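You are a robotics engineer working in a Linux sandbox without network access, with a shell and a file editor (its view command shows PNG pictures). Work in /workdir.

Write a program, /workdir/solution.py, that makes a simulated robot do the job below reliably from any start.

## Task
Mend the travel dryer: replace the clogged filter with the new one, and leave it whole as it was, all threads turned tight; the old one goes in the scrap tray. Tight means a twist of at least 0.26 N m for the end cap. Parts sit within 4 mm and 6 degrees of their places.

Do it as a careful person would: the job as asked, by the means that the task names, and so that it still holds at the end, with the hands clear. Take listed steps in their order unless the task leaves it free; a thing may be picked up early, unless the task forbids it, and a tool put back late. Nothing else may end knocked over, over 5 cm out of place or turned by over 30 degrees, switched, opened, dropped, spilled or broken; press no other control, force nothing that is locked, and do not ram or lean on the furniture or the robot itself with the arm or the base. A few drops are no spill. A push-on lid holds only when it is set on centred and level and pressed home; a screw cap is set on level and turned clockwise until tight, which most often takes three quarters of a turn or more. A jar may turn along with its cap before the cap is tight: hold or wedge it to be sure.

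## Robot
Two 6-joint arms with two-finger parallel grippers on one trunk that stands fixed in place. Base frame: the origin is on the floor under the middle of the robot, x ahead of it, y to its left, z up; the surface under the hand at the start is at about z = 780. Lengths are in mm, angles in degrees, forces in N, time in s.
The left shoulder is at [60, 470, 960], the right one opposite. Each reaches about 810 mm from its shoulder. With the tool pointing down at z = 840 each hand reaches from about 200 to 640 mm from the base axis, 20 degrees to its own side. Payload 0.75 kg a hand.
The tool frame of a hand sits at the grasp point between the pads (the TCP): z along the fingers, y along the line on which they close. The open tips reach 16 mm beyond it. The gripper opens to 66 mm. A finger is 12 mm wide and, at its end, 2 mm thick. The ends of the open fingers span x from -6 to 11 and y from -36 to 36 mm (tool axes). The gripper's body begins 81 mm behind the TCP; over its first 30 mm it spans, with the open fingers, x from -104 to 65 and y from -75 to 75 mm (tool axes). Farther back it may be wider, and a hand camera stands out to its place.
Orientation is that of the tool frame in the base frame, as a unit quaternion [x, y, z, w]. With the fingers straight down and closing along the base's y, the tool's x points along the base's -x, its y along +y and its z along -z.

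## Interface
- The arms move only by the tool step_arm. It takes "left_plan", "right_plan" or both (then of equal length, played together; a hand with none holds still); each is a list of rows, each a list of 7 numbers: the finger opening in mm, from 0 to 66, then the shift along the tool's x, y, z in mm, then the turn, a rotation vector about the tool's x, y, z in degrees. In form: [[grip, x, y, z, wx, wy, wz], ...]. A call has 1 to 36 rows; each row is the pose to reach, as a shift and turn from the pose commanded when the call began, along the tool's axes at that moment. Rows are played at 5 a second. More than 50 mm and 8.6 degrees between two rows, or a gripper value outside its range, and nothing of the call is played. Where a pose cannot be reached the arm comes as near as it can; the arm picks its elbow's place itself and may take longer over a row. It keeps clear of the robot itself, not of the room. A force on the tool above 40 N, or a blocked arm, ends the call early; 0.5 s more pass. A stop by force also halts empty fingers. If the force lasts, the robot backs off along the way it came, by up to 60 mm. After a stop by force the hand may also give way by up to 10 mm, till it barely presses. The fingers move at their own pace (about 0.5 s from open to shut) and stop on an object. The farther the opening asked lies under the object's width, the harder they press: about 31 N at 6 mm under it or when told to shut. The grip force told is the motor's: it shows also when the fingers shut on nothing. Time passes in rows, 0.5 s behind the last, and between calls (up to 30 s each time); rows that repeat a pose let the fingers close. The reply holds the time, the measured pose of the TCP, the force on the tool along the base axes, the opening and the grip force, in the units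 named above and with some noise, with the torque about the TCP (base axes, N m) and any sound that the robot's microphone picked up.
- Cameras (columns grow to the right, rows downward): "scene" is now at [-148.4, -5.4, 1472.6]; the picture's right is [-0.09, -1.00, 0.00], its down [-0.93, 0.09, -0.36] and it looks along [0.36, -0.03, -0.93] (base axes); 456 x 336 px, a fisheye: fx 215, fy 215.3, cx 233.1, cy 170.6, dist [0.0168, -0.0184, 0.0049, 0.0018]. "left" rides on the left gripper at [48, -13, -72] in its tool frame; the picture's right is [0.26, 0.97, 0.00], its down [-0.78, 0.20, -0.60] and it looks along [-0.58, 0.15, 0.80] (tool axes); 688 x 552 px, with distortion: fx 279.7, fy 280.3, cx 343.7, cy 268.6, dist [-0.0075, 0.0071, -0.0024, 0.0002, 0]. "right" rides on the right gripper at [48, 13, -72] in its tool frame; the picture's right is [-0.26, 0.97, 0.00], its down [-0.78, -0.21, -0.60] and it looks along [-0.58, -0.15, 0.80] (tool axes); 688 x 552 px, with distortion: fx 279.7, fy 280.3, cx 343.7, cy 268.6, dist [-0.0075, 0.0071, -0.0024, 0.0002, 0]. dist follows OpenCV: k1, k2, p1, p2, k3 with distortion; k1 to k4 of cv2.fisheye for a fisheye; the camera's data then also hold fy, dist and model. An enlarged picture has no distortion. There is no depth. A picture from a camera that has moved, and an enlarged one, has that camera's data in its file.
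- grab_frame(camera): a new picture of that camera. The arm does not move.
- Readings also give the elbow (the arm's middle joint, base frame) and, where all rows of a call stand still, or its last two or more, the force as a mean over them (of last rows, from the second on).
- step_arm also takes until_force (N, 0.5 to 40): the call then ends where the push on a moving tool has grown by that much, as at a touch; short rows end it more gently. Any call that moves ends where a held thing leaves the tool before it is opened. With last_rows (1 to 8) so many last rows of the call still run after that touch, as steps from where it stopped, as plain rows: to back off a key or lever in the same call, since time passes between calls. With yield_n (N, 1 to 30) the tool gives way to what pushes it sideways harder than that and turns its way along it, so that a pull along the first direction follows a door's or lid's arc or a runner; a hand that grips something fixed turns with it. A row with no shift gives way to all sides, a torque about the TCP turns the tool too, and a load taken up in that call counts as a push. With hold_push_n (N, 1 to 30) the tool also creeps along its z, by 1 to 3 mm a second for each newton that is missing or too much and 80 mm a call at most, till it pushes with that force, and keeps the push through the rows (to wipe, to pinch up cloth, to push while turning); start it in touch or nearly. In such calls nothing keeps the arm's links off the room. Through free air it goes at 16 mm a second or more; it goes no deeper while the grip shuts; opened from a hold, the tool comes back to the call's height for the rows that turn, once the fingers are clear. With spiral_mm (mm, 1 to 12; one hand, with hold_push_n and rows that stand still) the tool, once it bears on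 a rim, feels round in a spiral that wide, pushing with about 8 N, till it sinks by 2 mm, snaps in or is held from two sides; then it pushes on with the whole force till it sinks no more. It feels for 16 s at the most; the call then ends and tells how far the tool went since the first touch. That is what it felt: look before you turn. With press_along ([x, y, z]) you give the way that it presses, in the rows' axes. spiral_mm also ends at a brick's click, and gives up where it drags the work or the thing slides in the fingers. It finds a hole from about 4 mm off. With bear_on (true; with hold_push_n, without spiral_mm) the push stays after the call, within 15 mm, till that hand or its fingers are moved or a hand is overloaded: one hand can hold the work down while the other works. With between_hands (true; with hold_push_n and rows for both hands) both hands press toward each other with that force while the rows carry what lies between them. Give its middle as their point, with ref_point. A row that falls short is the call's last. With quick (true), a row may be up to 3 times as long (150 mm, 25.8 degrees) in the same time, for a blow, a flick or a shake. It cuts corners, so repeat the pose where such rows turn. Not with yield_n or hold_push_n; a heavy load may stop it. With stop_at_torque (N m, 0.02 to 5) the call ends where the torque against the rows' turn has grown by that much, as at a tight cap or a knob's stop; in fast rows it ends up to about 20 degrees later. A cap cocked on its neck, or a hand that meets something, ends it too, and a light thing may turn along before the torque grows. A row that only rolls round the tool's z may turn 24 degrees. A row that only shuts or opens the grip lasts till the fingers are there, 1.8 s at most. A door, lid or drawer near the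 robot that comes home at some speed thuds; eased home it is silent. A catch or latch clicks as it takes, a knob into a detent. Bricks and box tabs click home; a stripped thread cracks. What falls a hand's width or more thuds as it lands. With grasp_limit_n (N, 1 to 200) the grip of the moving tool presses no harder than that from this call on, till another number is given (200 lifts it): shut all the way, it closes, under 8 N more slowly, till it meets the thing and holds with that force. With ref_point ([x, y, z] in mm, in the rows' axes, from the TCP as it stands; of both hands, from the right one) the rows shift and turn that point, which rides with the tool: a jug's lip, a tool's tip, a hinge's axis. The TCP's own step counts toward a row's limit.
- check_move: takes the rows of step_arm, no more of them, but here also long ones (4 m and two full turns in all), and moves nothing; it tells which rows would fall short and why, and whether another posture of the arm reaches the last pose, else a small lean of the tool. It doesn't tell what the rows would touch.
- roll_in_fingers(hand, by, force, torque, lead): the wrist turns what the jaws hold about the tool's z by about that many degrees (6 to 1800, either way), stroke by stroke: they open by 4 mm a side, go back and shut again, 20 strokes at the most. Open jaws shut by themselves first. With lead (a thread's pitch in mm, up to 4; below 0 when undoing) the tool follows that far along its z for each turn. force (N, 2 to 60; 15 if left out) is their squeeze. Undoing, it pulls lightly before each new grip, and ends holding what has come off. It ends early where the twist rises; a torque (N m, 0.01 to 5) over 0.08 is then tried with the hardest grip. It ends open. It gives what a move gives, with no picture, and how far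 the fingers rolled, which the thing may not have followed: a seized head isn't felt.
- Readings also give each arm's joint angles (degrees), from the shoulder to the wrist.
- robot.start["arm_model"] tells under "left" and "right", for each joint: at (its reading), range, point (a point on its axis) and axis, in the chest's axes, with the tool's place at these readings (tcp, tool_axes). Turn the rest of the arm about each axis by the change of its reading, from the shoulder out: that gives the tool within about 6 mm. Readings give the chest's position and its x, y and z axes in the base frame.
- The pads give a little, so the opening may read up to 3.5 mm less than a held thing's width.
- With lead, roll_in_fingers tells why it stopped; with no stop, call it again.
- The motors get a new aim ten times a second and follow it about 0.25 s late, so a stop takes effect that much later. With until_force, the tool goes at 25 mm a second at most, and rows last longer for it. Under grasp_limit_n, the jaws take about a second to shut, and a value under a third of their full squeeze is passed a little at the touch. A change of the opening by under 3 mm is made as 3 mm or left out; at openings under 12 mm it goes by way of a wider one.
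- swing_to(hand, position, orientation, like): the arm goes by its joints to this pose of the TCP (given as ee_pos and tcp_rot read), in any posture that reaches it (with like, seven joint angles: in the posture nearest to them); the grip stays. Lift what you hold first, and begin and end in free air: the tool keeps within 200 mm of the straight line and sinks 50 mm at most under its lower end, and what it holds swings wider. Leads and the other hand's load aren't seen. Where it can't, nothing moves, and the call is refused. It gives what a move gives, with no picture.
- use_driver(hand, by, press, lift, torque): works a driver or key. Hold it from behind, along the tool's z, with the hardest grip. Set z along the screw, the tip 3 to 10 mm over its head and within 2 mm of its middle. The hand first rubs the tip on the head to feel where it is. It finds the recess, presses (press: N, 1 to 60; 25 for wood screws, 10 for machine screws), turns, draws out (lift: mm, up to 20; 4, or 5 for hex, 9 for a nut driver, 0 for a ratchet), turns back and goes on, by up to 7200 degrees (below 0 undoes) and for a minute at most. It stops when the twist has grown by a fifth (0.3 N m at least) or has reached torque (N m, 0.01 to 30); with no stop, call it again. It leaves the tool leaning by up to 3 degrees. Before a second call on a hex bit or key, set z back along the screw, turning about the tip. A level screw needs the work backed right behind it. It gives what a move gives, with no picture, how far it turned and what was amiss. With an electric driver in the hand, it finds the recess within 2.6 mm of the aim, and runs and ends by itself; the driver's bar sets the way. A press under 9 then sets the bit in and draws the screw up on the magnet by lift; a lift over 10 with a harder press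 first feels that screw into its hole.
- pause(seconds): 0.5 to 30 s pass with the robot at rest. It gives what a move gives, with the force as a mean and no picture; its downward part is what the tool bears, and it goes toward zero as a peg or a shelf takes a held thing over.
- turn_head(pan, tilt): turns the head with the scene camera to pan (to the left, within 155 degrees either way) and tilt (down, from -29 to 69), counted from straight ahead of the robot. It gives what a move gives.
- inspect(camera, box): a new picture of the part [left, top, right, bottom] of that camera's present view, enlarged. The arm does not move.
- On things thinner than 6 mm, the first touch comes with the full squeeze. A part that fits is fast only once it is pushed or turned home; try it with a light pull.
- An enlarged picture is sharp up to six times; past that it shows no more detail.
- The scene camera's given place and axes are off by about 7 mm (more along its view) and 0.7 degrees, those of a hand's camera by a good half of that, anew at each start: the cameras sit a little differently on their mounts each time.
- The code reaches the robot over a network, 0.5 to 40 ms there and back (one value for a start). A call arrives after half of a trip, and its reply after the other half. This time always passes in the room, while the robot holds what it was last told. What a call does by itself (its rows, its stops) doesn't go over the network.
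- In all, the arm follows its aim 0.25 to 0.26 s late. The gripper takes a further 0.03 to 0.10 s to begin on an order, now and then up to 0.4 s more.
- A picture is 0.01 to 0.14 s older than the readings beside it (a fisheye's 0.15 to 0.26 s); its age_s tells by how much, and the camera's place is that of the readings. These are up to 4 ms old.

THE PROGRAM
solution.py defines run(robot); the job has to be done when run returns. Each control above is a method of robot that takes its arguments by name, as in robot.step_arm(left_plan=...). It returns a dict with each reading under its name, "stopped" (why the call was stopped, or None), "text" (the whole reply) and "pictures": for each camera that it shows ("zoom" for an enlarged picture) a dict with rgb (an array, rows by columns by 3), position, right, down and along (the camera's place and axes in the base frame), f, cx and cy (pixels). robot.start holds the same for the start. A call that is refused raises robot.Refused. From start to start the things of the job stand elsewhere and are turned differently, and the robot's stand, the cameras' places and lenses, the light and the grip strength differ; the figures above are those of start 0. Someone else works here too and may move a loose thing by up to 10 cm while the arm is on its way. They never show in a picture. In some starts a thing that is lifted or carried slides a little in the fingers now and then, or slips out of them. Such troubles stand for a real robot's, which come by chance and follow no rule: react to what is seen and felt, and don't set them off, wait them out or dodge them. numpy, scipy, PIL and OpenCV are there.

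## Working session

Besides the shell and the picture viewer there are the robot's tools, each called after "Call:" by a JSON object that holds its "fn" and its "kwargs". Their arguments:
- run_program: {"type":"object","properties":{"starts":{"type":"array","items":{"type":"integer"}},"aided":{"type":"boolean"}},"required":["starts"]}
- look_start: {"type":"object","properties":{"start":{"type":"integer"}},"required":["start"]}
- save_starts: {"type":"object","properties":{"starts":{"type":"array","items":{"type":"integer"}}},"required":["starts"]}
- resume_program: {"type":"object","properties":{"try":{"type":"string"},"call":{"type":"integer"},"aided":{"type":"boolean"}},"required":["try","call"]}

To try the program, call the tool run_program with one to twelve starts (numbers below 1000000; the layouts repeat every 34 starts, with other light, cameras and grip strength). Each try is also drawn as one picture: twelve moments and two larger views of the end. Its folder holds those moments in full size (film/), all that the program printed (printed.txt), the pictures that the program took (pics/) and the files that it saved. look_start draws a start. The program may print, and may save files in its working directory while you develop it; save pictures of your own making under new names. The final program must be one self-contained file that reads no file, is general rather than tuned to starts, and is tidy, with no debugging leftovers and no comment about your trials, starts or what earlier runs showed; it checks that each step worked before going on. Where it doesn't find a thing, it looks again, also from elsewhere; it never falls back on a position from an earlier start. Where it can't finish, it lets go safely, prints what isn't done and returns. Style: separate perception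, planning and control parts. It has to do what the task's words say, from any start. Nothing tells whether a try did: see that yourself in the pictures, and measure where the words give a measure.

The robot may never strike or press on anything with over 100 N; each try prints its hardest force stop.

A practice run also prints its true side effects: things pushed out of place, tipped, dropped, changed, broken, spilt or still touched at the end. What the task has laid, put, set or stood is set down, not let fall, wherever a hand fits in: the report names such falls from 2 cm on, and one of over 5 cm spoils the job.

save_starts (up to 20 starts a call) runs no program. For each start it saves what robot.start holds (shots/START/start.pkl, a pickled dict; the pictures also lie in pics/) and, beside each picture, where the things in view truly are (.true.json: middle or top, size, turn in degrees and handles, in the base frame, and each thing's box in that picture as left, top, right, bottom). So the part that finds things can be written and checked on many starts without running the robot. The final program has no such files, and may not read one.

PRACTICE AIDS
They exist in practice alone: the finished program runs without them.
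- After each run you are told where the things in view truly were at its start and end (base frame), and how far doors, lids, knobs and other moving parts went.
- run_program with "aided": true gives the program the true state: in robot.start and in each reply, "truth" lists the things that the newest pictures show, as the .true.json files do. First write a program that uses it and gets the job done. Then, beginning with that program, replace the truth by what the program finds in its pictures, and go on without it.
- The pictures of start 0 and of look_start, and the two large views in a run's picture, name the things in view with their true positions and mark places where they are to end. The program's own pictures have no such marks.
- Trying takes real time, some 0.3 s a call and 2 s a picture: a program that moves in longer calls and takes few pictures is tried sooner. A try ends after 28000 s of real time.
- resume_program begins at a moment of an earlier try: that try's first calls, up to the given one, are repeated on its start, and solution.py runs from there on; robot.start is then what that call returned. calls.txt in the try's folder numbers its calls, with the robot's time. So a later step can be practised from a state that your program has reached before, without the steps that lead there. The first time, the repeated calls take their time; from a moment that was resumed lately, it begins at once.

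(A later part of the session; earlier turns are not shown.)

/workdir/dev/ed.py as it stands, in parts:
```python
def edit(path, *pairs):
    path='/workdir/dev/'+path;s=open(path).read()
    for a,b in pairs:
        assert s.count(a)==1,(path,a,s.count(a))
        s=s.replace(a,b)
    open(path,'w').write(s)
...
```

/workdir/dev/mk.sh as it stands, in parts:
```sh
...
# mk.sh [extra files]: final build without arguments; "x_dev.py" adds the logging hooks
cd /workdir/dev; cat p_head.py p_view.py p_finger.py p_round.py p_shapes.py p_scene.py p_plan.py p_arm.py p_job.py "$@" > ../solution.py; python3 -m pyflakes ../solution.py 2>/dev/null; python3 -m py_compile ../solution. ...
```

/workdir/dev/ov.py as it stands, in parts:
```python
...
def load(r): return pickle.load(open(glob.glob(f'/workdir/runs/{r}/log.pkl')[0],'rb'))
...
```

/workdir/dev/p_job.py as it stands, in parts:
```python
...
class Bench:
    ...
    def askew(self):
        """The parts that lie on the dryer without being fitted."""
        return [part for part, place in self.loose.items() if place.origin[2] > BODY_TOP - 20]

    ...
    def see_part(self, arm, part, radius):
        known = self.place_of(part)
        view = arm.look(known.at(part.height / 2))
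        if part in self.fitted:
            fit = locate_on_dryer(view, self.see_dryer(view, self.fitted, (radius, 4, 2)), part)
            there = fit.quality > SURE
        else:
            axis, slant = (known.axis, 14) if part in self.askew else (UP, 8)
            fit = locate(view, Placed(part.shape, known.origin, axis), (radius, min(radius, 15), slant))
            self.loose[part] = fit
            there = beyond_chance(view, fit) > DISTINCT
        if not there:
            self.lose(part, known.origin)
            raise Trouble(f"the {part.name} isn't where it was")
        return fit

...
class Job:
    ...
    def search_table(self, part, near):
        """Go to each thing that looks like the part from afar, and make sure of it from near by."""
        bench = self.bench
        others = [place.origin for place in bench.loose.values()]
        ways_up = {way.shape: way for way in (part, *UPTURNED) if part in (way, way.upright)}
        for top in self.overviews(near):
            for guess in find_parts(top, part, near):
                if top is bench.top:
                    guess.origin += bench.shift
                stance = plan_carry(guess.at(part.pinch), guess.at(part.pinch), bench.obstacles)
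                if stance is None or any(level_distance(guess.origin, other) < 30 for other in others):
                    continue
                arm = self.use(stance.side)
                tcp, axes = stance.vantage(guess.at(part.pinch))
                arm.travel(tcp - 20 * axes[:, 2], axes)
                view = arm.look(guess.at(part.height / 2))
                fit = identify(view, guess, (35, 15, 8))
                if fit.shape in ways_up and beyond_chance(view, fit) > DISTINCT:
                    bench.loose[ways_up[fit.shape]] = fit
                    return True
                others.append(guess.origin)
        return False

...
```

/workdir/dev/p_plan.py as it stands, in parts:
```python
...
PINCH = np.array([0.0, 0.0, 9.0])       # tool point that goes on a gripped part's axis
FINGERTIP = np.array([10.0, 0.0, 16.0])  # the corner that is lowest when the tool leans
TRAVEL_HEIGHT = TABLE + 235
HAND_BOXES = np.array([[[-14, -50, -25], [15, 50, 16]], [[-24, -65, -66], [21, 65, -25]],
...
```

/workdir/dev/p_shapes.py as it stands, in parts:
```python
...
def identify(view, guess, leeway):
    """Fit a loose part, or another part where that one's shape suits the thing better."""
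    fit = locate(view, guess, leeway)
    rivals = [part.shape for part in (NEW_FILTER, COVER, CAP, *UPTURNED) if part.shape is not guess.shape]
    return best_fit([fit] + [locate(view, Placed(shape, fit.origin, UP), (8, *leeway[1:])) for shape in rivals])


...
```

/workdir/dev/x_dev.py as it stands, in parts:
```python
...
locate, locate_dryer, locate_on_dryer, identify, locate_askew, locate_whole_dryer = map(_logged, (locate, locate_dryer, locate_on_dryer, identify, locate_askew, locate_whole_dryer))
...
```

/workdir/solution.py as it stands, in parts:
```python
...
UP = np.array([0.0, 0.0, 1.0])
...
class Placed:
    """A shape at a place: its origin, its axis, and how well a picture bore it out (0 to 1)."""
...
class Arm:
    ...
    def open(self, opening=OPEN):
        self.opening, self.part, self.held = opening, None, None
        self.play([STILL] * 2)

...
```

```bash
cd /workdir; python3 dev/sum.py '071_*';  grep -h "see_part" runs/069*/dev.txt runs/071*/dev.txt | grep " 1[12][0-9][0-9]\.[0-9 ]\] d"| cut -c1-150; grep -h "take mesh\|go err" runs/071*/dev.txt | cut -c1-150; grep -h "^ *[0-9]* *tilt" runs/070*/dev.txt runs/071*/dev.txt | cut -c1-100 | head -12
```

```text
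071_start322 l0/155 on: (0.1,-0.1) (1.4,-0.4) (0.1,30.) Mz 0.47 F9@360 q: sear0.61 part0.61 held0.36 size0.56 on0.64 drye0.41 cap0.65 off?  tt 1
       73 RAISED turn_over Trouble('injected') cap[316,329,788]/-56/0 cov[296,-399,1051]/112/175 old[409,71,931]/-79/0 new[373,201,799]/-95/0 dry[421,12,872]/-79/0
 56  #12 see_part q0.75 [ 275.5  -93.7 1186.7] d [ 8.5 -1.  -1.2] tilt [-5.8 -4.4] tool [-6.2 -7.2 93.4] [ 7.1 32.3]
 62  #13 see_part q0.67 [ 276.3  -93.9 1186.5] d [ 0.8 -0.2 -0.2] tilt [-5.9 -4.4] tool [16.9 -1.7 37.1] [ 7.2 32.3]
 56  #16 see_part q0.63 [ 273.    92.9 1169.1] d [ 7.4  1.  -6.3] tilt [3.3 1.4] tool [ -1.1   7.1 101.2] [-0.3 33.3]
 61  #17 see_part q0.66 [ 272.3   92.  1170.3] d [-0.7 -0.9  1.1] tilt [3.2 1.3] tool [21.  -0.7 40.2] [-0.6 32.7]
120  #31 see_part q0.61 [ 272.5   93.9 1172.6] d [ 7.5  1.2 -6.1] tilt [3.4 1.6] tool [ -0.1   7.8 102.7] [-0.1 33.6]
125  #32 see_part q0.66 [ 271.8   92.9 1173.7] d [-0.6 -0.9  1.1] tilt [3.3 1.5] tool [22.4 -1.1 41. ] [-0.5 33. ]
 19  > take mesh cover Stance(side='right', lean=25, swivel=0)
 51  go err [-0.8 -0.9 -8. ] [  66.7    5.     0.   104.3 -103.7   54.2   22.7] r t268 [ 399.2  -80.8 1152. ] F [-2.1, -3.3, -0.2] M [0.03, -0.02, -0.
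 52  go err [ 0.6  1.9 -0.5] [  77.1   49.9    0.    62.  -159.    97.4  -45.8] r t272 [ 261.4   90.7 1176.7] F [-2.2, -7.2, 0.5] M [0.07, -0.01, -0.0
 53  go err [-1.3  2.2 -3.3] [62.  -4.4  0.  58.6 -0.6 96.7  0.3] l t275 [ 238.8  138.4 1264.5] F [-2.3, 3.5, -5.0] M [0.04, 0.06, -0.05] w 65.9 0.1 s
 72  go err [ 0.   2.  -5.4] [  66.8    5.5    0.   103.3 -103.3   54.4   22.3] r t297 [ 400.   -77.9 1154.6] F [1.4, 4.6, 0.8] M [-0.01, -0.03, -0.09
 73  go err [ 3.5 -2.3  1.4] [ 13.7 -39.6   0.  127.3   3.2  66.4  -3.9] r t301 [ 292.3 -402.6 1062.1] F [2.8, 1.0, 0.4] M [0.0, -0.05, -0.02] w 52.4 
 88  > take mesh cover Stance(side='right', lean=25, swivel=0)
115  go err [ -0.9  -0.1 -10.3] [  66.6    5.2    0.   104.6 -104.2   54.    23.2] r t349 [ 399.1  -80.  1149.7] F [-0.9, -3.5, -1.3] M [0.02, -0.05, 
116  go err [0.  2.7 2.8] [  77.2   50.2    0.    61.1 -158.8   97.1  -46.4] r t353 [ 260.7   91.5 1178.7] F [-1.6, -6.6, 0.8] M [0.11, -0.01, -0.08] 
117  go err [-0.1  2.3 -4.6] [61.7 -4.7  0.  59.3 -0.3 96.1  0. ] l t356 [ 240.   138.5 1263.2] F [-1.6, 3.6, -4.4] M [0.06, 0.09, -0.02] w 65.9 0.0 s
137  go err [ 2.6  1.2 -6.4] [  66.2    5.5    0.   103.7 -104.5   53.7   23.5] r t380 [ 402.6  -78.7 1153.6] F [2.0, 5.0, 0.5] M [-0.05, -0.1, -0.06]
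138  go err [ 1.8 -1.   1.9] [ 14.3 -39.9   0.  127.2   3.1  66.9  -3.4] r t383 [ 290.  -401.1 1062.9] F [2.0, 1.0, 1.9] M [-0.05, -0.12, -0.02] w 65.
262   > take mesh cover Stance(side='left', lean=20, swivel=0)
 96   tilt [ 0.7 -3.4  0. ]
 99   tilt [ 0.9 -3.4  0. ]
147   tilt [ 3.2 -0.2  0. ]
150   tilt [3.3 0.  0. ]
202   tilt [ 1.1 -3.4  0. ]
205   tilt [ 1.1 -3.4  0. ]
256   tilt [ 3.8 -0.5  0. ]
259   tilt [ 3.9 -0.4  0. ]
347  tilt [ 3.6 -0.1  0. ]
166   tilt [ 3.8 -0.9  0. ]
169   tilt [ 3.8 -1.2  0. ]
212   tilt [-1.4 -1.1  0. ]
```

```bash
cd /workdir/dev; cat > /tmp/e1.py <<'E'
exec(open('ed.py').read())
edit('p_job.py',("""            axis, slant = (known.axis, 14) if part in self.askew else (UP, 8)
            fit = locate(view, Placed(part.shape, known.origin, axis), (radius, min(radius, 15), slant))
            self.loose[part] = fit
""","""            fit = self.loose[part] = (
                locate(view, known, (1.5 * radius, min(radius, 25), 14)) if part in self.askew else
                locate(view, Placed(part.shape, known.origin, UP), (radius, min(radius, 15), 8)))
"""),('''        """The parts that lie on the dryer without being fitted."""
''','''        """The loose parts that aren't on the table: they lie on the dryer without being fitted, or are held up."""
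'''),('''        """Go to each thing that looks like the part from afar, and make sure of it from near by."""
''','''        """Go to each thing that looks like the part from afar. See from near by whether it is, and which way up."""
'''))
edit('p_plan.py',("""FINGERTIP = np.array([10.0, 0.0, 16.0])  # the corner that is lowest when the tool leans
""","""FINGERTIP = np.array([10.0, 0, 16.0])   # its corner that is lowest when the tool leans
"""))
edit('p_shapes.py',('''    """Fit a loose part, or another part where that one's shape suits the thing better."""
''','''    """Fit a loose part; or another part, or one lying upside down, where that shape suits the thing better."""
'''))
E
python3 /tmp/e1.py; ./mk.sh; awk 'length>120' ../solution.py; wc -l ../solution.py; diff final_061.py ../solution.py | grep -c '^[<>]'; ./mk.sh x_dev.py
```

```text
1857 ../solution.py
107
```

Call:
{"fn": "run_program", "kwargs": {"starts": [326,327,328,329,330,331,332,333,334,335,342,343], "aided": true}}

```text
start 326: the program ran to its end; ended at 529 s after 376 calls; force stops 0; side effects: none; picture: runs/072_start326/film.png
truly, at the start (base frame, mm): dryer stand middle [359.0, -56.0, 838.0], turned -82.0 degrees; cordless travel dryer middle [362.0, -76.0, 872.0], turned -82.0 degrees; new filter middle [298.0, 128.0, 799.0], turned -66.0 degrees; mesh cover middle [354.0, -16.0, 932.0], turned -82.0 degrees; end cap middle [354.0, -16.0, 952.0], turned -82.0 degrees; scrap tray top [322.0, -286.0, 784.0], turned -123.0 degrees; filter board middle [298.0, 128.0, 784.0], turned -66.0 degrees; scrap tray middle [322.0, -286.0, 793.0], turned -123.0 degrees
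truly, at the end (base frame, mm): dryer stand middle [359.0, -56.0, 838.0], turned -82.0 degrees; cordless travel dryer middle [362.0, -77.0, 872.0], turned -83.0 degrees; new filter middle [354.0, -18.0, 931.0], turned -71.0 degrees; mesh cover middle [355.0, -19.0, 932.0], turned -98.0 degrees; end cap middle [354.0, -17.0, 952.0], turned -84.0 degrees; clogged filter middle [325.0, -286.0, 795.0], turned -128.0 degrees; scrap tray top [322.0, -286.0, 784.0], turned -123.0 degrees; scrap tray middle [322.0, -286.0, 793.0], turned -123.0 degrees; filter board middle [298.0, 128.0, 784.0], turned -66.0 degrees; hairbrush middle [563.0, 386.0, 796.0], turned 9.0 degrees; hair clump middle [635.0, 398.0, 816.0]; tail comb middle [245.0, -670.0, 759.0], turned -82.0 degrees; hairbrush middle [574.0, 240.0, 796.0], turned 1.0 degrees
The dryer is mended.

start 327: the program ran to its end; ended at 523 s after 365 calls; force stops 0; side effects: none; picture: runs/072_start327/film.png
truly, at the start (base frame, mm): dryer stand middle [356.0, -51.0, 838.0], turned -63.0 degrees; cordless travel dryer middle [365.0, -70.0, 872.0], turned -63.0 degrees; new filter middle [303.0, 134.0, 799.0], turned -92.0 degrees; mesh cover middle [338.0, -16.0, 932.0], turned -63.0 degrees; end cap middle [338.0, -16.0, 952.0], turned -63.0 degrees; scrap tray top [317.0, -269.0, 784.0], turned -66.0 degrees; filter board middle [303.0, 134.0, 784.0], turned -92.0 degrees; scrap tray middle [317.0, -269.0, 793.0], turned -66.0 degrees; dryer leaflet middle [643.0, -122.0, 913.0], turned -96.0 degrees
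truly, at the end (base frame, mm): dryer stand middle [356.0, -51.0, 838.0], turned -63.0 degrees; cordless travel dryer middle [365.0, -71.0, 872.0], turned -64.0 degrees; new filter middle [339.0, -17.0, 931.0], turned -87.0 degrees; mesh cover middle [338.0, -16.0, 932.0], turned -60.0 degrees; end cap middle [338.0, -16.0, 952.0], turned -66.0 degrees; clogged filter middle [316.0, -268.0, 795.0], turned -84.0 degrees; scrap tray top [317.0, -269.0, 784.0], turned -66.0 degrees; scrap tray middle [317.0, -269.0, 793.0], turned -66.0 degrees; filter board middle [303.0, 135.0, 784.0], turned -92.0 degrees; hairbrush middle [563.0, 386.0, 796.0], turned 9.0 degrees; hair clump middle [635.0, 398.0, 816.0]; tail comb middle [245.0, -670.0, 759.0], turned -82.0 degrees; hairbrush middle [574.0, 240.0, 796.0], turned 1.0 degrees
The dryer is mended.

start 328: the program ran to its end; ended at 723 s after 500 calls; force stops 0; side effects: none; picture: runs/072_start328/film.png
truly, at the start (base frame, mm): dryer stand middle [317.0, -78.0, 838.0], turned -51.0 degrees; cordless travel dryer middle [330.0, -94.0, 872.0], turned -51.0 degrees; new filter middle [311.0, 130.0, 799.0], turned -70.0 degrees; mesh cover middle [292.0, -47.0, 932.0], turned -51.0 degrees; end cap middle [292.0, -47.0, 952.0], turned -51.0 degrees; scrap tray top [329.0, -290.0, 784.0], turned -95.0 degrees; filter board middle [311.0, 130.0, 784.0], turned -70.0 degrees; scrap tray middle [329.0, -290.0, 793.0], turned -95.0 degrees; dryer leaflet middle [640.0, -98.0, 913.0], turned -101.0 degrees
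truly, at the end (base frame, mm): dryer stand middle [317.0, -78.0, 838.0], turned -51.0 degrees; cordless travel dryer middle [330.0, -95.0, 872.0], turned -51.0 degrees; new filter middle [292.0, -48.0, 931.0], turned -81.0 degrees; mesh cover middle [291.0, -48.0, 932.0], turned -135.0 degrees; end cap middle [292.0, -48.0, 952.0], turned -57.0 degrees; clogged filter middle [332.0, -289.0, 795.0], turned -94.0 degrees; scrap tray top [329.0, -290.0, 784.0], turned -95.0 degrees; scrap tray middle [329.0, -290.0, 793.0], turned -95.0 degrees; filter board middle [311.0, 130.0, 784.0], turned -70.0 degrees; hairbrush middle [563.0, 386.0, 796.0], turned 9.0 degrees; hair clump middle [635.0, 398.0, 816.0]; tail comb middle [245.0, -670.0, 759.0], turned -82.0 degrees; hairbrush middle [574.0, 240.0, 796.0], turned 1.0 degrees
truly, parts that move: sideboard top drawer slides from 0 (shut) to 400 (open) mm: 0 at the start, 0 to 0 on the way, 0 at the end
Trouble: the dryer isn't where it was.
Trouble: the mesh cover doesn't come to stand.
Trouble: the left arm was stopped: stopped in row 8 (left hand): the held thing left the tool; the commanded pose is now the measured one.
The dryer is mended.

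start 329: the program ran to its end; ended at 512 s after 357 calls; force stops 0; side effects: none; picture: runs/072_start329/film.png
truly, at the start (base frame, mm): dryer stand middle [337.0, -6.0, 838.0], turned -115.0 degrees; cordless travel dryer middle [328.0, -25.0, 872.0], turned -115.0 degrees; new filter middle [349.0, 181.0, 799.0], turned -92.0 degrees; mesh cover middle [353.0, 30.0, 932.0], turned -115.0 degrees; end cap middle [353.0, 30.0, 952.0], turned -115.0 degrees; scrap tray top [297.0, -257.0, 784.0], turned -92.0 degrees; filter board middle [349.0, 181.0, 784.0], turned -92.0 degrees; scrap tray middle [297.0, -257.0, 793.0], turned -92.0 degrees; dryer leaflet middle [620.0, -60.0, 913.0], turned -104.0 degrees
truly, at the end (base frame, mm): dryer stand middle [337.0, -6.0, 838.0], turned -115.0 degrees; cordless travel dryer middle [328.0, -25.0, 872.0], turned -115.0 degrees; mesh cover middle [352.0, 30.0, 932.0], turned -114.0 degrees; end cap middle [353.0, 30.0, 952.0], turned -117.0 degrees; clogged filter middle [297.0, -257.0, 795.0], turned -131.0 degrees; scrap tray top [297.0, -259.0, 784.0], turned -92.0 degrees; scrap tray middle [297.0, -259.0, 793.0], turned -92.0 degrees; filter board middle [349.0, 181.0, 784.0], turned -92.0 degrees; tail comb middle [245.0, -620.0, 759.0], turned -82.0 degrees; hairbrush middle [563.0, 436.0, 796.0], turned 9.0 degrees; hair clump middle [635.0, 448.0, 816.0]; hairbrush middle [574.0, 290.0, 796.0], turned 1.0 degrees; hair clump middle [646.0, 292.0, 814.0]
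The dryer is mended.

start 330: the program ran to its end; ended at 669 s after 452 calls; force stops 0; side effects: none; picture: runs/072_start330/film.png
truly, at the start (base frame, mm): dryer stand middle [424.0, 57.0, 838.0], turned -147.0 degrees; cordless travel dryer middle [406.0, 46.0, 872.0], turned -147.0 degrees; new filter middle [422.0, 268.0, 799.0], turned -86.0 degrees; mesh cover middle [457.0, 79.0, 932.0], turned -147.0 degrees; end cap middle [457.0, 79.0, 952.0], turned -147.0 degrees; scrap tray top [410.0, -131.0, 784.0], turned -102.0 degrees; scrap tray middle [410.0, -131.0, 793.0], turned -102.0 degrees; filter board middle [422.0, 268.0, 784.0], turned -86.0 degrees
truly, at the end (base frame, mm): dryer stand middle [424.0, 57.0, 838.0], turned -147.0 degrees; cordless travel dryer middle [406.0, 46.0, 872.0], turned -148.0 degrees; new filter middle [457.0, 79.0, 931.0], turned -101.0 degrees; mesh cover middle [456.0, 78.0, 932.0], turned -150.0 degrees; end cap middle [457.0, 78.0, 952.0], turned -147.0 degrees; clogged filter middle [409.0, -127.0, 795.0], turned 171.0 degrees; scrap tray top [408.0, -132.0, 784.0], turned -102.0 degrees; filter board middle [422.0, 268.0, 784.0], turned -86.0 degrees; tail comb middle [345.0, -520.0, 759.0], turned -82.0 degrees; scrap tray middle [408.0, -132.0, 793.0], turned -102.0 degrees
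truly, parts that move: sideboard top drawer slides from 0 (shut) to 400 (open) mm: 0 at the start, 0 to 0 on the way, 0 at the end; sideboard middle drawer slides from 0 (shut) to 400 (open) mm: 0 at the start, 0 to 0 on the way, 0 at the end; sideboard right door turns from 0 (shut) to 88 (open) degrees: 0 at the start, 0 to 0 on the way, 0 at the end
Trouble: the left arm was stopped: stopped in row 8 (left hand): the held thing left the tool; the commanded pose is now the measured one.
The dryer is mended.

start 331: the program ran to its end; ended at 540 s after 368 calls; force stops 0; side effects: none; picture: runs/072_start331/film.png
truly, at the start (base frame, mm): dryer stand middle [346.0, -47.0, 838.0], turned -88.0 degrees; cordless travel dryer middle [347.0, -68.0, 872.0], turned -88.0 degrees; new filter middle [327.0, 139.0, 799.0], turned -94.0 degrees; mesh cover middle [344.0, -7.0, 932.0], turned -88.0 degrees; end cap middle [344.0, -7.0, 952.0], turned -88.0 degrees; scrap tray top [313.0, -282.0, 784.0], turned -105.0 degrees; filter board middle [327.0, 139.0, 784.0], turned -94.0 degrees; scrap tray middle [313.0, -282.0, 793.0], turned -105.0 degrees
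truly, at the end (base frame, mm): dryer stand middle [346.0, -47.0, 838.0], turned -87.0 degrees; cordless travel dryer middle [346.0, -68.0, 872.0], turned -88.0 degrees; new filter middle [345.0, -8.0, 931.0], turned -130.0 degrees; mesh cover middle [345.0, -9.0, 932.0], turned -101.0 degrees; end cap middle [344.0, -8.0, 952.0], turned -89.0 degrees; clogged filter middle [311.0, -285.0, 795.0], turned -139.0 degrees; scrap tray top [313.0, -287.0, 784.0], turned -105.0 degrees; scrap tray middle [313.0, -287.0, 793.0], turned -105.0 degrees; filter board middle [327.0, 139.0, 784.0], turned -94.0 degrees; hairbrush middle [563.0, 386.0, 796.0], turned 9.0 degrees; tail comb middle [245.0, -670.0, 759.0], turned -82.0 degrees; hair clump middle [635.0, 398.0, 816.0]; hairbrush middle [574.0, 240.0, 796.0], turned 1.0 degrees
The dryer is mended.

start 332: the program ran to its end; ended at 405 s after 319 calls; force stops 0; side effects: none; picture: runs/072_start332/film.png
truly, at the start (base frame, mm): dryer stand middle [329.0, -35.0, 838.0], turned -100.0 degrees; cordless travel dryer middle [326.0, -56.0, 872.0], turned -100.0 degrees; new filter middle [312.0, 176.0, 799.0], turned -60.0 degrees; mesh cover middle [336.0, 4.0, 932.0], turned -100.0 degrees; end cap middle [336.0, 4.0, 952.0], turned -100.0 degrees; scrap tray top [321.0, -248.0, 784.0], turned -94.0 degrees; filter board middle [312.0, 176.0, 784.0], turned -60.0 degrees; scrap tray middle [321.0, -248.0, 793.0], turned -94.0 degrees
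truly, at the end (base frame, mm): dryer stand middle [329.0, -36.0, 838.0], turned -100.0 degrees; cordless travel dryer middle [326.0, -56.0, 872.0], turned -100.0 degrees; new filter middle [312.0, 175.0, 799.0], turned -61.0 degrees; mesh cover middle [336.0, 4.0, 932.0], turned -100.0 degrees; end cap middle [339.0, 255.0, 792.0], turned 156.0 degrees; scrap tray top [321.0, -248.0, 784.0], turned -94.0 degrees; scrap tray middle [321.0, -248.0, 793.0], turned -94.0 degrees; filter board middle [312.0, 175.0, 784.0], turned -61.0 degrees; tail comb middle [245.0, -620.0, 759.0], turned -82.0 degrees; hairbrush middle [563.0, 436.0, 796.0], turned 9.0 degrees; hair clump middle [635.0, 448.0, 816.0]; hairbrush middle [574.0, 290.0, 796.0], turned 1.0 degrees; hair clump middle [646.0, 292.0, 814.0]
Trouble: the left arm was stopped: stopped in row 7 (left hand): the held thing left the tool; the commanded pose is now the measured one.
Trouble: the end cap isn't where it was.
Trouble: the end cap isn't where it was.
Trouble: the end cap isn't where it was.
Trouble: the end cap isn't where it was.
Trouble: the end cap isn't where it was.
Trouble: the end cap isn't where it was.
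Trouble: the end cap isn't where it was.
Trouble: the end cap isn't where it was.
Trouble: the end cap isn't where it was.
Trouble: the end cap isn't where it was.
Trouble: the end cap isn't where it was.
Not done: the clogged filter isn't in the scrap tray; the new filter isn't fitted; the end cap isn't fitted; the end cap isn't tight.

start 333: the program ran to its end; ended at 526 s after 372 calls; force stops 0; side effects: none; picture: runs/072_start333/film.png
truly, at the start (base frame, mm): dryer stand middle [386.0, 166.0, 838.0], turned -81.0 degrees; cordless travel dryer middle [389.0, 146.0, 872.0], turned -81.0 degrees; new filter middle [387.0, 335.0, 799.0], turned -102.0 degrees; mesh cover middle [380.0, 205.0, 932.0], turned -81.0 degrees; end cap middle [380.0, 205.0, 952.0], turned -81.0 degrees; scrap tray top [354.0, -66.0, 784.0], turned -95.0 degrees; tail comb middle [295.0, -470.0, 759.0], turned -82.0 degrees; filter board middle [387.0, 335.0, 784.0], turned -102.0 degrees
truly, at the end (base frame, mm): dryer stand middle [386.0, 166.0, 838.0], turned -81.0 degrees; cordless travel dryer middle [389.0, 145.0, 872.0], turned -82.0 degrees; mesh cover middle [380.0, 207.0, 932.0], turned -97.0 degrees; end cap middle [381.0, 205.0, 952.0], turned -84.0 degrees; clogged filter middle [351.0, -67.0, 795.0], turned -121.0 degrees; scrap tray top [354.0, -66.0, 784.0], turned -95.0 degrees; filter board middle [387.0, 335.0, 784.0], turned -102.0 degrees; tail comb middle [295.0, -470.0, 759.0], turned -82.0 degrees; scrap tray middle [354.0, -66.0, 793.0], turned -95.0 degrees
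truly, parts that move: sideboard top drawer slides from 0 (shut) to 400 (open) mm: 0 at the start, 0 to 0 on the way, 0 at the end; sideboard right door turns from 0 (shut) to 88 (open) degrees: 0 at the start, 0 to 0 on the way, 0 at the end
The dryer is mended.

start 334: the program ran to its end; ended at 535 s after 369 calls; force stops 0; side effects: none; picture: runs/072_start334/film.png
truly, at the start (base frame, mm): dryer stand middle [293.0, 76.0, 838.0], turned -88.0 degrees; cordless travel dryer middle [294.0, 55.0, 872.0], turned -88.0 degrees; new filter middle [292.0, 281.0, 799.0], turned -83.0 degrees; mesh cover middle [292.0, 116.0, 932.0], turned -88.0 degrees; end cap middle [292.0, 116.0, 952.0], turned -88.0 degrees; scrap tray top [313.0, -133.0, 784.0], turned -68.0 degrees; scrap tray middle [313.0, -133.0, 793.0], turned -68.0 degrees; filter board middle [292.0, 281.0, 784.0], turned -83.0 degrees; dryer leaflet middle [633.0, 26.0, 913.0], turned -97.0 degrees
truly, at the end (base frame, mm): dryer stand middle [293.0, 76.0, 838.0], turned -88.0 degrees; cordless travel dryer middle [293.0, 55.0, 872.0], turned -88.0 degrees; new filter middle [291.0, 115.0, 931.0], turned -101.0 degrees; mesh cover middle [291.0, 114.0, 932.0], turned -79.0 degrees; end cap middle [292.0, 115.0, 952.0], turned -92.0 degrees; clogged filter middle [310.0, -136.0, 795.0], turned -77.0 degrees; scrap tray top [308.0, -133.0, 784.0], turned -68.0 degrees; filter board middle [292.0, 281.0, 784.0], turned -83.0 degrees; tail comb middle [245.0, -520.0, 759.0], turned -82.0 degrees; scrap tray middle [308.0, -133.0, 793.0], turned -68.0 degrees; hairbrush middle [574.0, 390.0, 796.0], turned 1.0 degrees; hairbrush middle [563.0, 536.0, 796.0],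 turned 9.0 degrees; hair clump middle [646.0, 392.0, 814.0]; sideboard top drawer middle [392.0, 502.0, 640.0], slid to 0.0 (shut 0.0, open 400.0); hair clump middle [635.0, 548.0, 816.0]
truly, parts that move: sideboard top drawer slides from 0 (shut) to 400 (open) mm: 0 at the start, 0 to 0 on the way, 0 at the end
The dryer is mended.

start 335: the program ran to its end; ended at 487 s after 346 calls; force stops 0; side effects: none; picture: runs/072_start335/film.png
truly, at the start (base frame, mm): dryer stand middle [338.0, 107.0, 838.0], turned -49.0 degrees; cordless travel dryer middle [352.0, 92.0, 872.0], turned -49.0 degrees; new filter middle [328.0, 283.0, 799.0], turned -70.0 degrees; mesh cover middle [312.0, 138.0, 932.0], turned -49.0 degrees; end cap middle [312.0, 138.0, 952.0], turned -49.0 degrees; scrap tray top [298.0, -115.0, 784.0], turned -72.0 degrees; filter board middle [328.0, 283.0, 784.0], turned -70.0 degrees; hairbrush middle [574.0, 390.0, 796.0], turned 1.0 degrees; tail comb middle [245.0, -520.0, 759.0], turned -82.0 degrees; hair clump middle [646.0, 392.0, 814.0]; hairbrush middle [563.0, 536.0, 796.0], turned 9.0 degrees; hair clump middle [635.0, 548.0, 816.0]
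truly, at the end (base frame, mm): dryer stand middle [338.0, 107.0, 838.0], turned -49.0 degrees; cordless travel dryer middle [352.0, 91.0, 872.0], turned -50.0 degrees; mesh cover middle [312.0, 137.0, 932.0], turned -45.0 degrees; end cap middle [313.0, 138.0, 952.0], turned -52.0 degrees; clogged filter middle [297.0, -119.0, 795.0], turned -64.0 degrees; scrap tray top [298.0, -115.0, 784.0], turned -72.0 degrees; filter board middle [328.0, 283.0, 784.0], turned -70.0 degrees; tail comb middle [245.0, -520.0, 759.0], turned -82.0 degrees; scrap tray middle [298.0, -115.0, 793.0], turned -72.0 degrees; hairbrush middle [574.0, 390.0, 796.0], turned 1.0 degrees; hairbrush middle [563.0, 536.0, 796.0], turned 9.0 degrees; hair clump middle [646.0, 392.0, 814.0]; sideboard top drawer middle [392.0, 502.0, 640.0], slid to 0.0 (shut 0.0, open 400.0); hair clump middle [635.0, 548.0, 816.0]
truly, parts that move: sideboard top drawer slides from 0 (shut) to 400 (open) mm: 0 at the start, 0 to 0 on the way, 0 at the end
The dryer is mended.

start 342: the program ran to its end; ended at 532 s after 383 calls; force stops 0; side effects: none; picture: runs/072_start342/film.png
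truly, at the start (base frame, mm): dryer stand middle [321.0, 34.0, 838.0], turned -83.0 degrees; cordless travel dryer middle [323.0, 14.0, 872.0], turned -83.0 degrees; new filter middle [316.0, 223.0, 799.0], turned -76.0 degrees; mesh cover middle [316.0, 74.0, 932.0], turned -83.0 degrees; end cap middle [316.0, 74.0, 952.0], turned -83.0 degrees; scrap tray top [319.0, -218.0, 784.0], turned -89.0 degrees; filter board middle [316.0, 223.0, 784.0], turned -76.0 degrees; scrap tray middle [319.0, -218.0, 793.0], turned -89.0 degrees
truly, at the end (base frame, mm): dryer stand middle [321.0, 34.0, 838.0], turned -83.0 degrees; cordless travel dryer middle [323.0, 14.0, 872.0], turned -84.0 degrees; new filter middle [317.0, 74.0, 931.0], turned -91.0 degrees; mesh cover middle [316.0, 74.0, 932.0], turned -83.0 degrees; end cap middle [316.0, 74.0, 952.0], turned -87.0 degrees; clogged filter middle [318.0, -218.0, 795.0], turned -132.0 degrees; scrap tray top [319.0, -218.0, 784.0], turned -89.0 degrees; filter board middle [316.0, 223.0, 784.0], turned -76.0 degrees; scrap tray middle [319.0, -218.0, 793.0], turned -89.0 degrees; tail comb middle [245.0, -570.0, 759.0], turned -82.0 degrees; hairbrush middle [563.0, 486.0, 796.0], turned 9.0 degrees; hairbrush middle [574.0, 340.0, 796.0], turned 1.0 degrees; hair clump middle [635.0, 498.0, 816.0]; hair clump middle [646.0, 342.0, 814.0]
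The dryer is mended.

start 343: the program ran to its end; ended at 607 s after 415 calls; force stops 0; side effects: none; picture: runs/072_start343/film.png
truly, at the start (base frame, mm): dryer stand middle [455.0, -83.0, 838.0], turned -77.0 degrees; cordless travel dryer middle [459.0, -103.0, 872.0], turned -77.0 degrees; new filter middle [397.0, 121.0, 799.0], turned -114.0 degrees; mesh cover middle [446.0, -44.0, 932.0], turned -77.0 degrees; end cap middle [446.0, -44.0, 952.0], turned -77.0 degrees; scrap tray top [351.0, -303.0, 784.0], turned -89.0 degrees; filter board middle [397.0, 121.0, 784.0], turned -114.0 degrees; scrap tray middle [351.0, -303.0, 793.0], turned -89.0 degrees; dryer leaflet middle [701.0, -109.0, 913.0], turned -90.0 degrees
truly, at the end (base frame, mm): dryer stand middle [455.0, -83.0, 838.0], turned -77.0 degrees; cordless travel dryer middle [459.0, -104.0, 872.0], turned -77.0 degrees; new filter middle [446.0, -45.0, 931.0], turned -130.0 degrees; mesh cover middle [447.0, -46.0, 932.0], turned -81.0 degrees; end cap middle [446.0, -45.0, 952.0], turned -63.0 degrees; clogged filter middle [349.0, -306.0, 795.0], turned -99.0 degrees; scrap tray top [351.0, -303.0, 784.0], turned -89.0 degrees; scrap tray middle [351.0, -303.0, 793.0], turned -89.0 degrees; filter board middle [397.0, 121.0, 784.0], turned -114.0 degrees; tail comb middle [295.0, -670.0, 759.0], turned -82.0 degrees; hairbrush middle [613.0, 386.0, 796.0], turned 9.0 degrees
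truly, parts that move: sideboard top drawer slides from 0 (shut) to 400 (open) mm: 0 at the start, 0 to 0 on the way, 0 at the end; sideboard right door turns from 0 (shut) to 88 (open) degrees: 0 at the start, 0 to 0 on the way, 0 at the end
The dryer is mended.
```

```bash
cd /workdir; python3 dev/sum.py '072_*' | cut -c1-235 | grep -v "isn't where it was\") cap.339"; awk '/RAISED/{c++} c>=1&&c<3' runs/072_start332/dev.txt | cut -c1-200 | head -30
```

```text
072_start326 r0/155 r0/155 on: (1.,-0.1) (0.6,-0.6) (0.3,30.5) Mz 0.51 F10@ 72 q: sear0.84 size0.53 on0.61 drye0.30 cap0.64 held0.60 part0.58 off? T tt 1
072_start327 r0/155 r0/155 on: (0.9,0.) (1.3,-0.4) (0.3,30.4) Mz 0.49 F11@356 q: sear0.83 size0.57 on0.64 drye0.33 cap0.65 held0.58 part0.61 off? T tt 1
072_start328 r0/155 r0/155 on: (0.3,1.2) (2.1,-0.6) (0.2,29.1) Mz 0.55 F7@337 q: sear0.69 size0.58 on0.63 drye0.13 cap0.71 held0.59 part0.65 off? T tt 1
      253 RAISED held_over_dryer Trouble("the dryer isn't where it was") cap[461,-342,788]/-48/0 cov[297,-48,1020]/-76/1 old[332,-289,795]/-94/0 new[292,-49,931]/-85/0 dry[330,-95,872]/-51/0
      266 RAISED set_down Trouble("the mesh cover doesn't come to stand") cap[461,-342,788]/-48/0 cov[287,270,792]/-90/0 old[332,-289,795]/-94/0 new[292,-49,931]/-85/0 dry[330,-95,872]/-51/0
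      267 ! heard: thud stopped in row 8 (left hand): the held thing left the tool
      267 RAISED survey Trouble('the left arm was stopped: stopped in row 8 (left hand): the held thing left the tool') cap[461,-342,788]/-48/0 cov[231,311,798]/-73/168 old[332,-289,795]/-94/0 new[292,-49,931]/-85/0 dry[330,-95,872]/-5
072_start329 l0/155 l0/155 on: (0.6,-0.) (1.1,-0.4) (0.1,29.4) Mz 0.44 F9@317 q: sear0.78 size0.48 on0.62 drye0.44 cap0.64 held0.52 part0.64 off? T tt 1
072_start330 l12/60 l12/60 l12/60 on: (0.5,0.4) (1.1,-0.5) (0.1,30.2) Mz 0.57 F12@325 q: sear0.71 size0.49 on0.65 drye0.50 cap0.68 held0.63 part0.68 off? T tt 1
      329 ! heard: thud stopped in row 8 (left hand): the held thing left the tool
      329 RAISED bring Trouble('the left arm was stopped: stopped in row 8 (left hand): the held thing left the tool') cap[358,405,788]/-112/0 cov[455,79,932]/-147/0 old[409,-127,795]/171/0 new[456,79,931]/-99/0 dry[406,46,872]/-147/0
072_start331 r0/155 r0/155 on: (0.9,0.1) (1.2,-0.3) (0.2,30.3) Mz 0.48 F12@ 68 q: sear0.80 size0.52 on0.63 drye0.33 cap0.67 held0.69 part0.61 off? T tt 1
072_start332 l0/155 on: Mz F10@ 41 q: sear0.50 size0.69 on0.68 drye0.61 cap0.68 held0.68 part0.26 off? T tt 0
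       76 ! stopped in row 7 (left hand): the held thing left the tool
       76 RAISED hover Trouble('the left arm was stopped: stopped in row 7 (left hand): the held thing left the tool') cap[338,256,793]/158/167 cov[336,4,932]/-100/0 new[312,175,799]/-61/0 dry[326,-56,872]/-100/0
072_start333 l0/155 l0/155 on: (1.2,-0.2) (1.4,-0.7) (0.2,30.1) Mz 0.41 F8@ 57 q: sear0.83 size0.58 on0.67 drye0.40 cap0.69 held0.64 part0.70 off? T tt 1
072_start334 l0/155 l0/155 on: (0.3,0.1) (1.7,-0.4) (0.2,30.2) Mz 0.5 F8@160 q: sear0.77 size0.48 on0.64 drye0.42 cap0.62 held0.59 part0.67 off? T tt 1
072_start335 l0/155 l0/155 on: (0.7,-0.2) (0.6,-0.7) (0.1,30.) Mz 0.57 F8@289 q: sear0.86 size0.57 on0.66 drye0.55 cap0.69 held0.65 part0.72 off? T tt 1
072_start342 l0/155 l0/155 on: (1.3,-0.3) (0.3,-0.6) (0.1,29.9) Mz 0.46 F9@ 49 q: sear0.84 size0.60 on0.66 drye0.54 cap0.69 held0.62 part0.73 off? T tt 1
072_start343 r12/60 r16/60 on: (0.4,0.1) (1.3,-0.7) (0.2,29.3) Mz 0.5 F10@ 40 q: sear0.80 size0.62 on0.60 drye0.49 cap0.73 held0.67 part0.74 off? T tt 1
 76    RAISED hover Trouble('the left arm was stopped: stopped in row 7 (left hand): the held thing left the tool; the commanded pose is now the measured one') cap[338,256,793]/158/167 cov[336,4,932]/
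 77 > survey
 85 < survey  cap[339,255,792]/156/168 cov[336,4,932]/-100/0 new[312,175,799]/-61/0 dry[326,-56,872]/-100/0
 85 > search end cap
 85  > search_table end cap [292.4 304.6 843.5]
 88   #21 search_table q0.50 [338.7 252.2 785.3] d [4.8 0.5 1.3] tilt [-6.9  4.6] tool [11.   2.9 96.8] [ 8.5 14.4]
 88  < search_table True 
 88 < search  cap[339,255,792]/156/168 cov[336,4,932]/-100/0 new[312,175,799]/-61/0 dry[326,-56,872]/-100/0
 88 > turn_over end cap
 88  > take end cap Stance(side='left', lean=15, swivel=0)
 91   #22 see_part q0.47 [339.  252.7 785.6] d [0.2 0.5 0.3] tilt [-6.4  4.6] tool [10.3 -0.8 78.2] [ 7.7 14.2]
 98   creep True err [-0.4  0.  -0.9] 0.1 l t158 [337.5 255.3 827.3] F [1.2, -0.6, 1.9] M [0.1, 0.09, 0.0] w 65.8 0.1 sw0
 99   #23 see_part q0.28 [339.3 253.  785.7] d [0.3 0.3 0.1] tilt [-3.2  1. ] tool [ 8.2 -0.7 40.9] [ 3.1 13.9]
 99   RAISED take Trouble("the end cap isn't where it was") cap[339,255,792]/156/168 cov[336,4,932]/-100/0 new[312,175,799]/-61/0 dry[326,-56,872]/-100/0
 99 > survey
107 < survey  cap[339,255,792]/156/168 cov[336,4,932]/-100/0 new[312,175,799]/-61/0 dry[326,-56,872]/-100/0
107 > search end cap
107  > search_table end cap [339.  252.7 785.6]
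110   #28 search_table q0.57 [338.9 252.  785.9] d [4.6 0.1 1.9] tilt [-7.5  4.8] tool [ 7.8  4.3 96.8] [ 9.  14.2]
110  < search_table True 
110 < search  cap[339,255,792]/156/168 cov[336,4,932]/-100/0 new[312,175,799]/-61/0 dry[326,-56,872]/-100/0
110 > turn_over end cap
110  > take end cap Stance(side='left', lean=15, swivel=0)
113   #29 see_part q0.44 [339.  252.7 785.6] d [ 0.1  0.7 -0.3] tilt [-6.2  4.2] tool [12.7 -0.  79.4] [ 7.5 14.4]
119   creep True err [ 0.3  0.7 -0. ] 0.4 l t181 [338.2 255.9 828.2] F [1.1, -0.3, 1.7] M [0.1, 0.13, -0.04] w 65.8 0.2 sw-0
120   #30 see_part q0.28 [339.1 253.1 785.6] d [ 0.1  0.4 -0.1] tilt [-2.5  1.2] tool [ 8.9 -1.6 41.8] [ 2.7 14.8]
```

```bash
cd /workdir; awk '$1>=246 && $1<=292' runs/072_start328/dev.txt | cut -c1-215; python3 - <<'E'
import pickle
L=pickle.load(open('/workdir/runs/072_start328/log.pkl','rb'))
print([(k,e['n'],e['cam'][0]) for k,e in enumerate(L) if 245<e['n']<300])
E
```

```text
246    grip 15.0 l t351 [431.2  67.  803.4] F [-1.7, 0.9, 4.4] M [-0.04, 0.09, -0.02] w 52.4 12.9 sw-0 cap[461,-342,788]/-48/0 cov[
246    > lift left
249     #45 see_held q0.61 [434.2  63.7 814.8] d [ 1.3 -0.7 -0.1] tilt [-0.6 -0.6] tool [ 4.3  0.5 23.5] [-0.3 19.5]
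249    < lift  cap[461,-342,788]/-48/0 cov[432,62,827]/-59/1 old[332,-289,795]/-94/0 new[292,-49,931]/-85/0 dry[330,-95,872]/-51/0
249   < take left 
253    #46 see_held q0.76 [ 296.7  -46.5 1008.7] d [-0.1 -0.3  0.1] tilt [-0.3 -0.4] tool [ 4.1  0.3 23.5] [-0.1 19.3]
253    #46 see_dryer q0.13 [293.3 -44.9 921. ] d [-2.4 -0.6 -0.2] tilt [ 0. -0.] tool [ 36.5  -2.3 105.1] [ 0.1 19.8]
253    RAISED held_over_dryer Trouble("the dryer isn't where it was") cap[461,-342,788]/-48/0 cov[297,-48,1020]/-76/1 old[332,-289,795]/-94/0 new[292,-49,931]/-85/0 dry[330,-95,872]/-51/0
253 > survey
261 < survey  cap[461,-342,788]/-48/0 cov[292,401,1048]/-27/1 old[332,-289,795]/-94/0 new[292,-49,931]/-85/0 dry[330,-95,872]/-51/0
261 > park left
261  > hover left [291.2 268.9 780. ]
264   #51 see_held q0.74 [298.4 262.6 829.7] d [ 0.2 -0.  -0.1] tilt [-0.5 -0.9] tool [ 4.1  0.5 23.6] [-0.3 19.2]
264  < hover Stance(side='left', lean=19.33446406008675, swivel=-30) 
264  > set_down left Stance(side='left', lean=19.33446406008675, swivel=-30) [291.2 268.9 780. ]
266    ! stopped in row 2 (left hand): the force on the tool changed by as much as was asked; the commanded pose now lies on the row's line, as far along as the tool got
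266   touch_down 50.0 4.0 l t376 [288.5 272.8 821.8] F [0.8, -1.8, 2.0] M [-0.01, -0.23, 0.05] w 51.1 14.1 sw-30 
266   RAISED set_down Trouble("the mesh cover doesn't come to stand") cap[461,-342,788]/-48/0 cov[287,270,792]/-90/0 old[332,-289,795]/-94/0 new[292,-49,931]/-85/0 dry[330,-95,872]/-51/0
266 > survey
267  ! heard: thud stopped in row 8 (left hand): the held thing left the tool; the commanded pose is now the measured one
267  RAISED survey Trouble('the left arm was stopped: stopped in row 8 (left hand): the held thing left the tool; the commanded pose is now the measured one') cap[461,-342,788]/-48/0 cov[231,311,798]/-73/168 old[332
268 > survey
276 < survey  cap[461,-342,788]/-48/0 cov[231,311,798]/-73/168 old[332,-289,795]/-94/0 new[292,-49,931]/-85/0 dry[330,-95,872]/-51/0
276 > search mesh cover
276  > search_table mesh cover [ 286.6  275.4 1028.9]
279   #56 search_table q0.74 [230.8 313.3 780.5] d [13.4  7.7 -3.5] tilt [ 2.2 -1.3] tool [ 12.9  -7.2 108.1] [ 1.9 11.5]
279  < search_table True 
279 < search  cap[461,-342,788]/-48/0 cov[231,311,798]/-73/168 old[332,-289,795]/-94/0 new[292,-49,931]/-85/0 dry[330,-95,872]/-51/0
279 > turn_over mesh cover
279  > take mesh cover Stance(side='left', lean=15, swivel=-105)
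280   spin 124.0 l t401 [237.2 308.5 887.7] F [0.5, -0.3, 0.7] M [0.04, 0.06, -0.04] w 65.9 0.2 sw0 
283   #57 see_part q0.71 [232.5 312.8 780.6] d [ 1.7 -0.5  0.2] tilt [ 2.7 -1. ] tool [13.6 -0.7 85.9] [ 1.9 17.1]
288   creep True err [-0.3 -0.7  0.8] 0.1 l t411 [233.9 312.6 830.1] F [0.8, -0.6, 1.9] M [0.01, 0.09, -0.06] w 65.9 0.0 sw-105
289   #58 see_part q0.69 [232.2 312.7 780.9] d [-0.3 -0.2  0.2] tilt [ 2.9 -1.1] tool [11.3 -1.  47.9] [ 1.8 17.4]
[(45, 249, 'l'), (46, 253, 'l'), (47, 258, 's'), (48, 259, 's'), (49, 260, 's'), (50, 261, 's'), (51, 264, 'l'), (52, 273, 's'), (53, 274, 's'), (54, 275, 's'), (55, 276, 's'), (56, 279, 'l'), (57, 283, 'l'), (58, 289, 'l'), (59, 297, 'l')]
```

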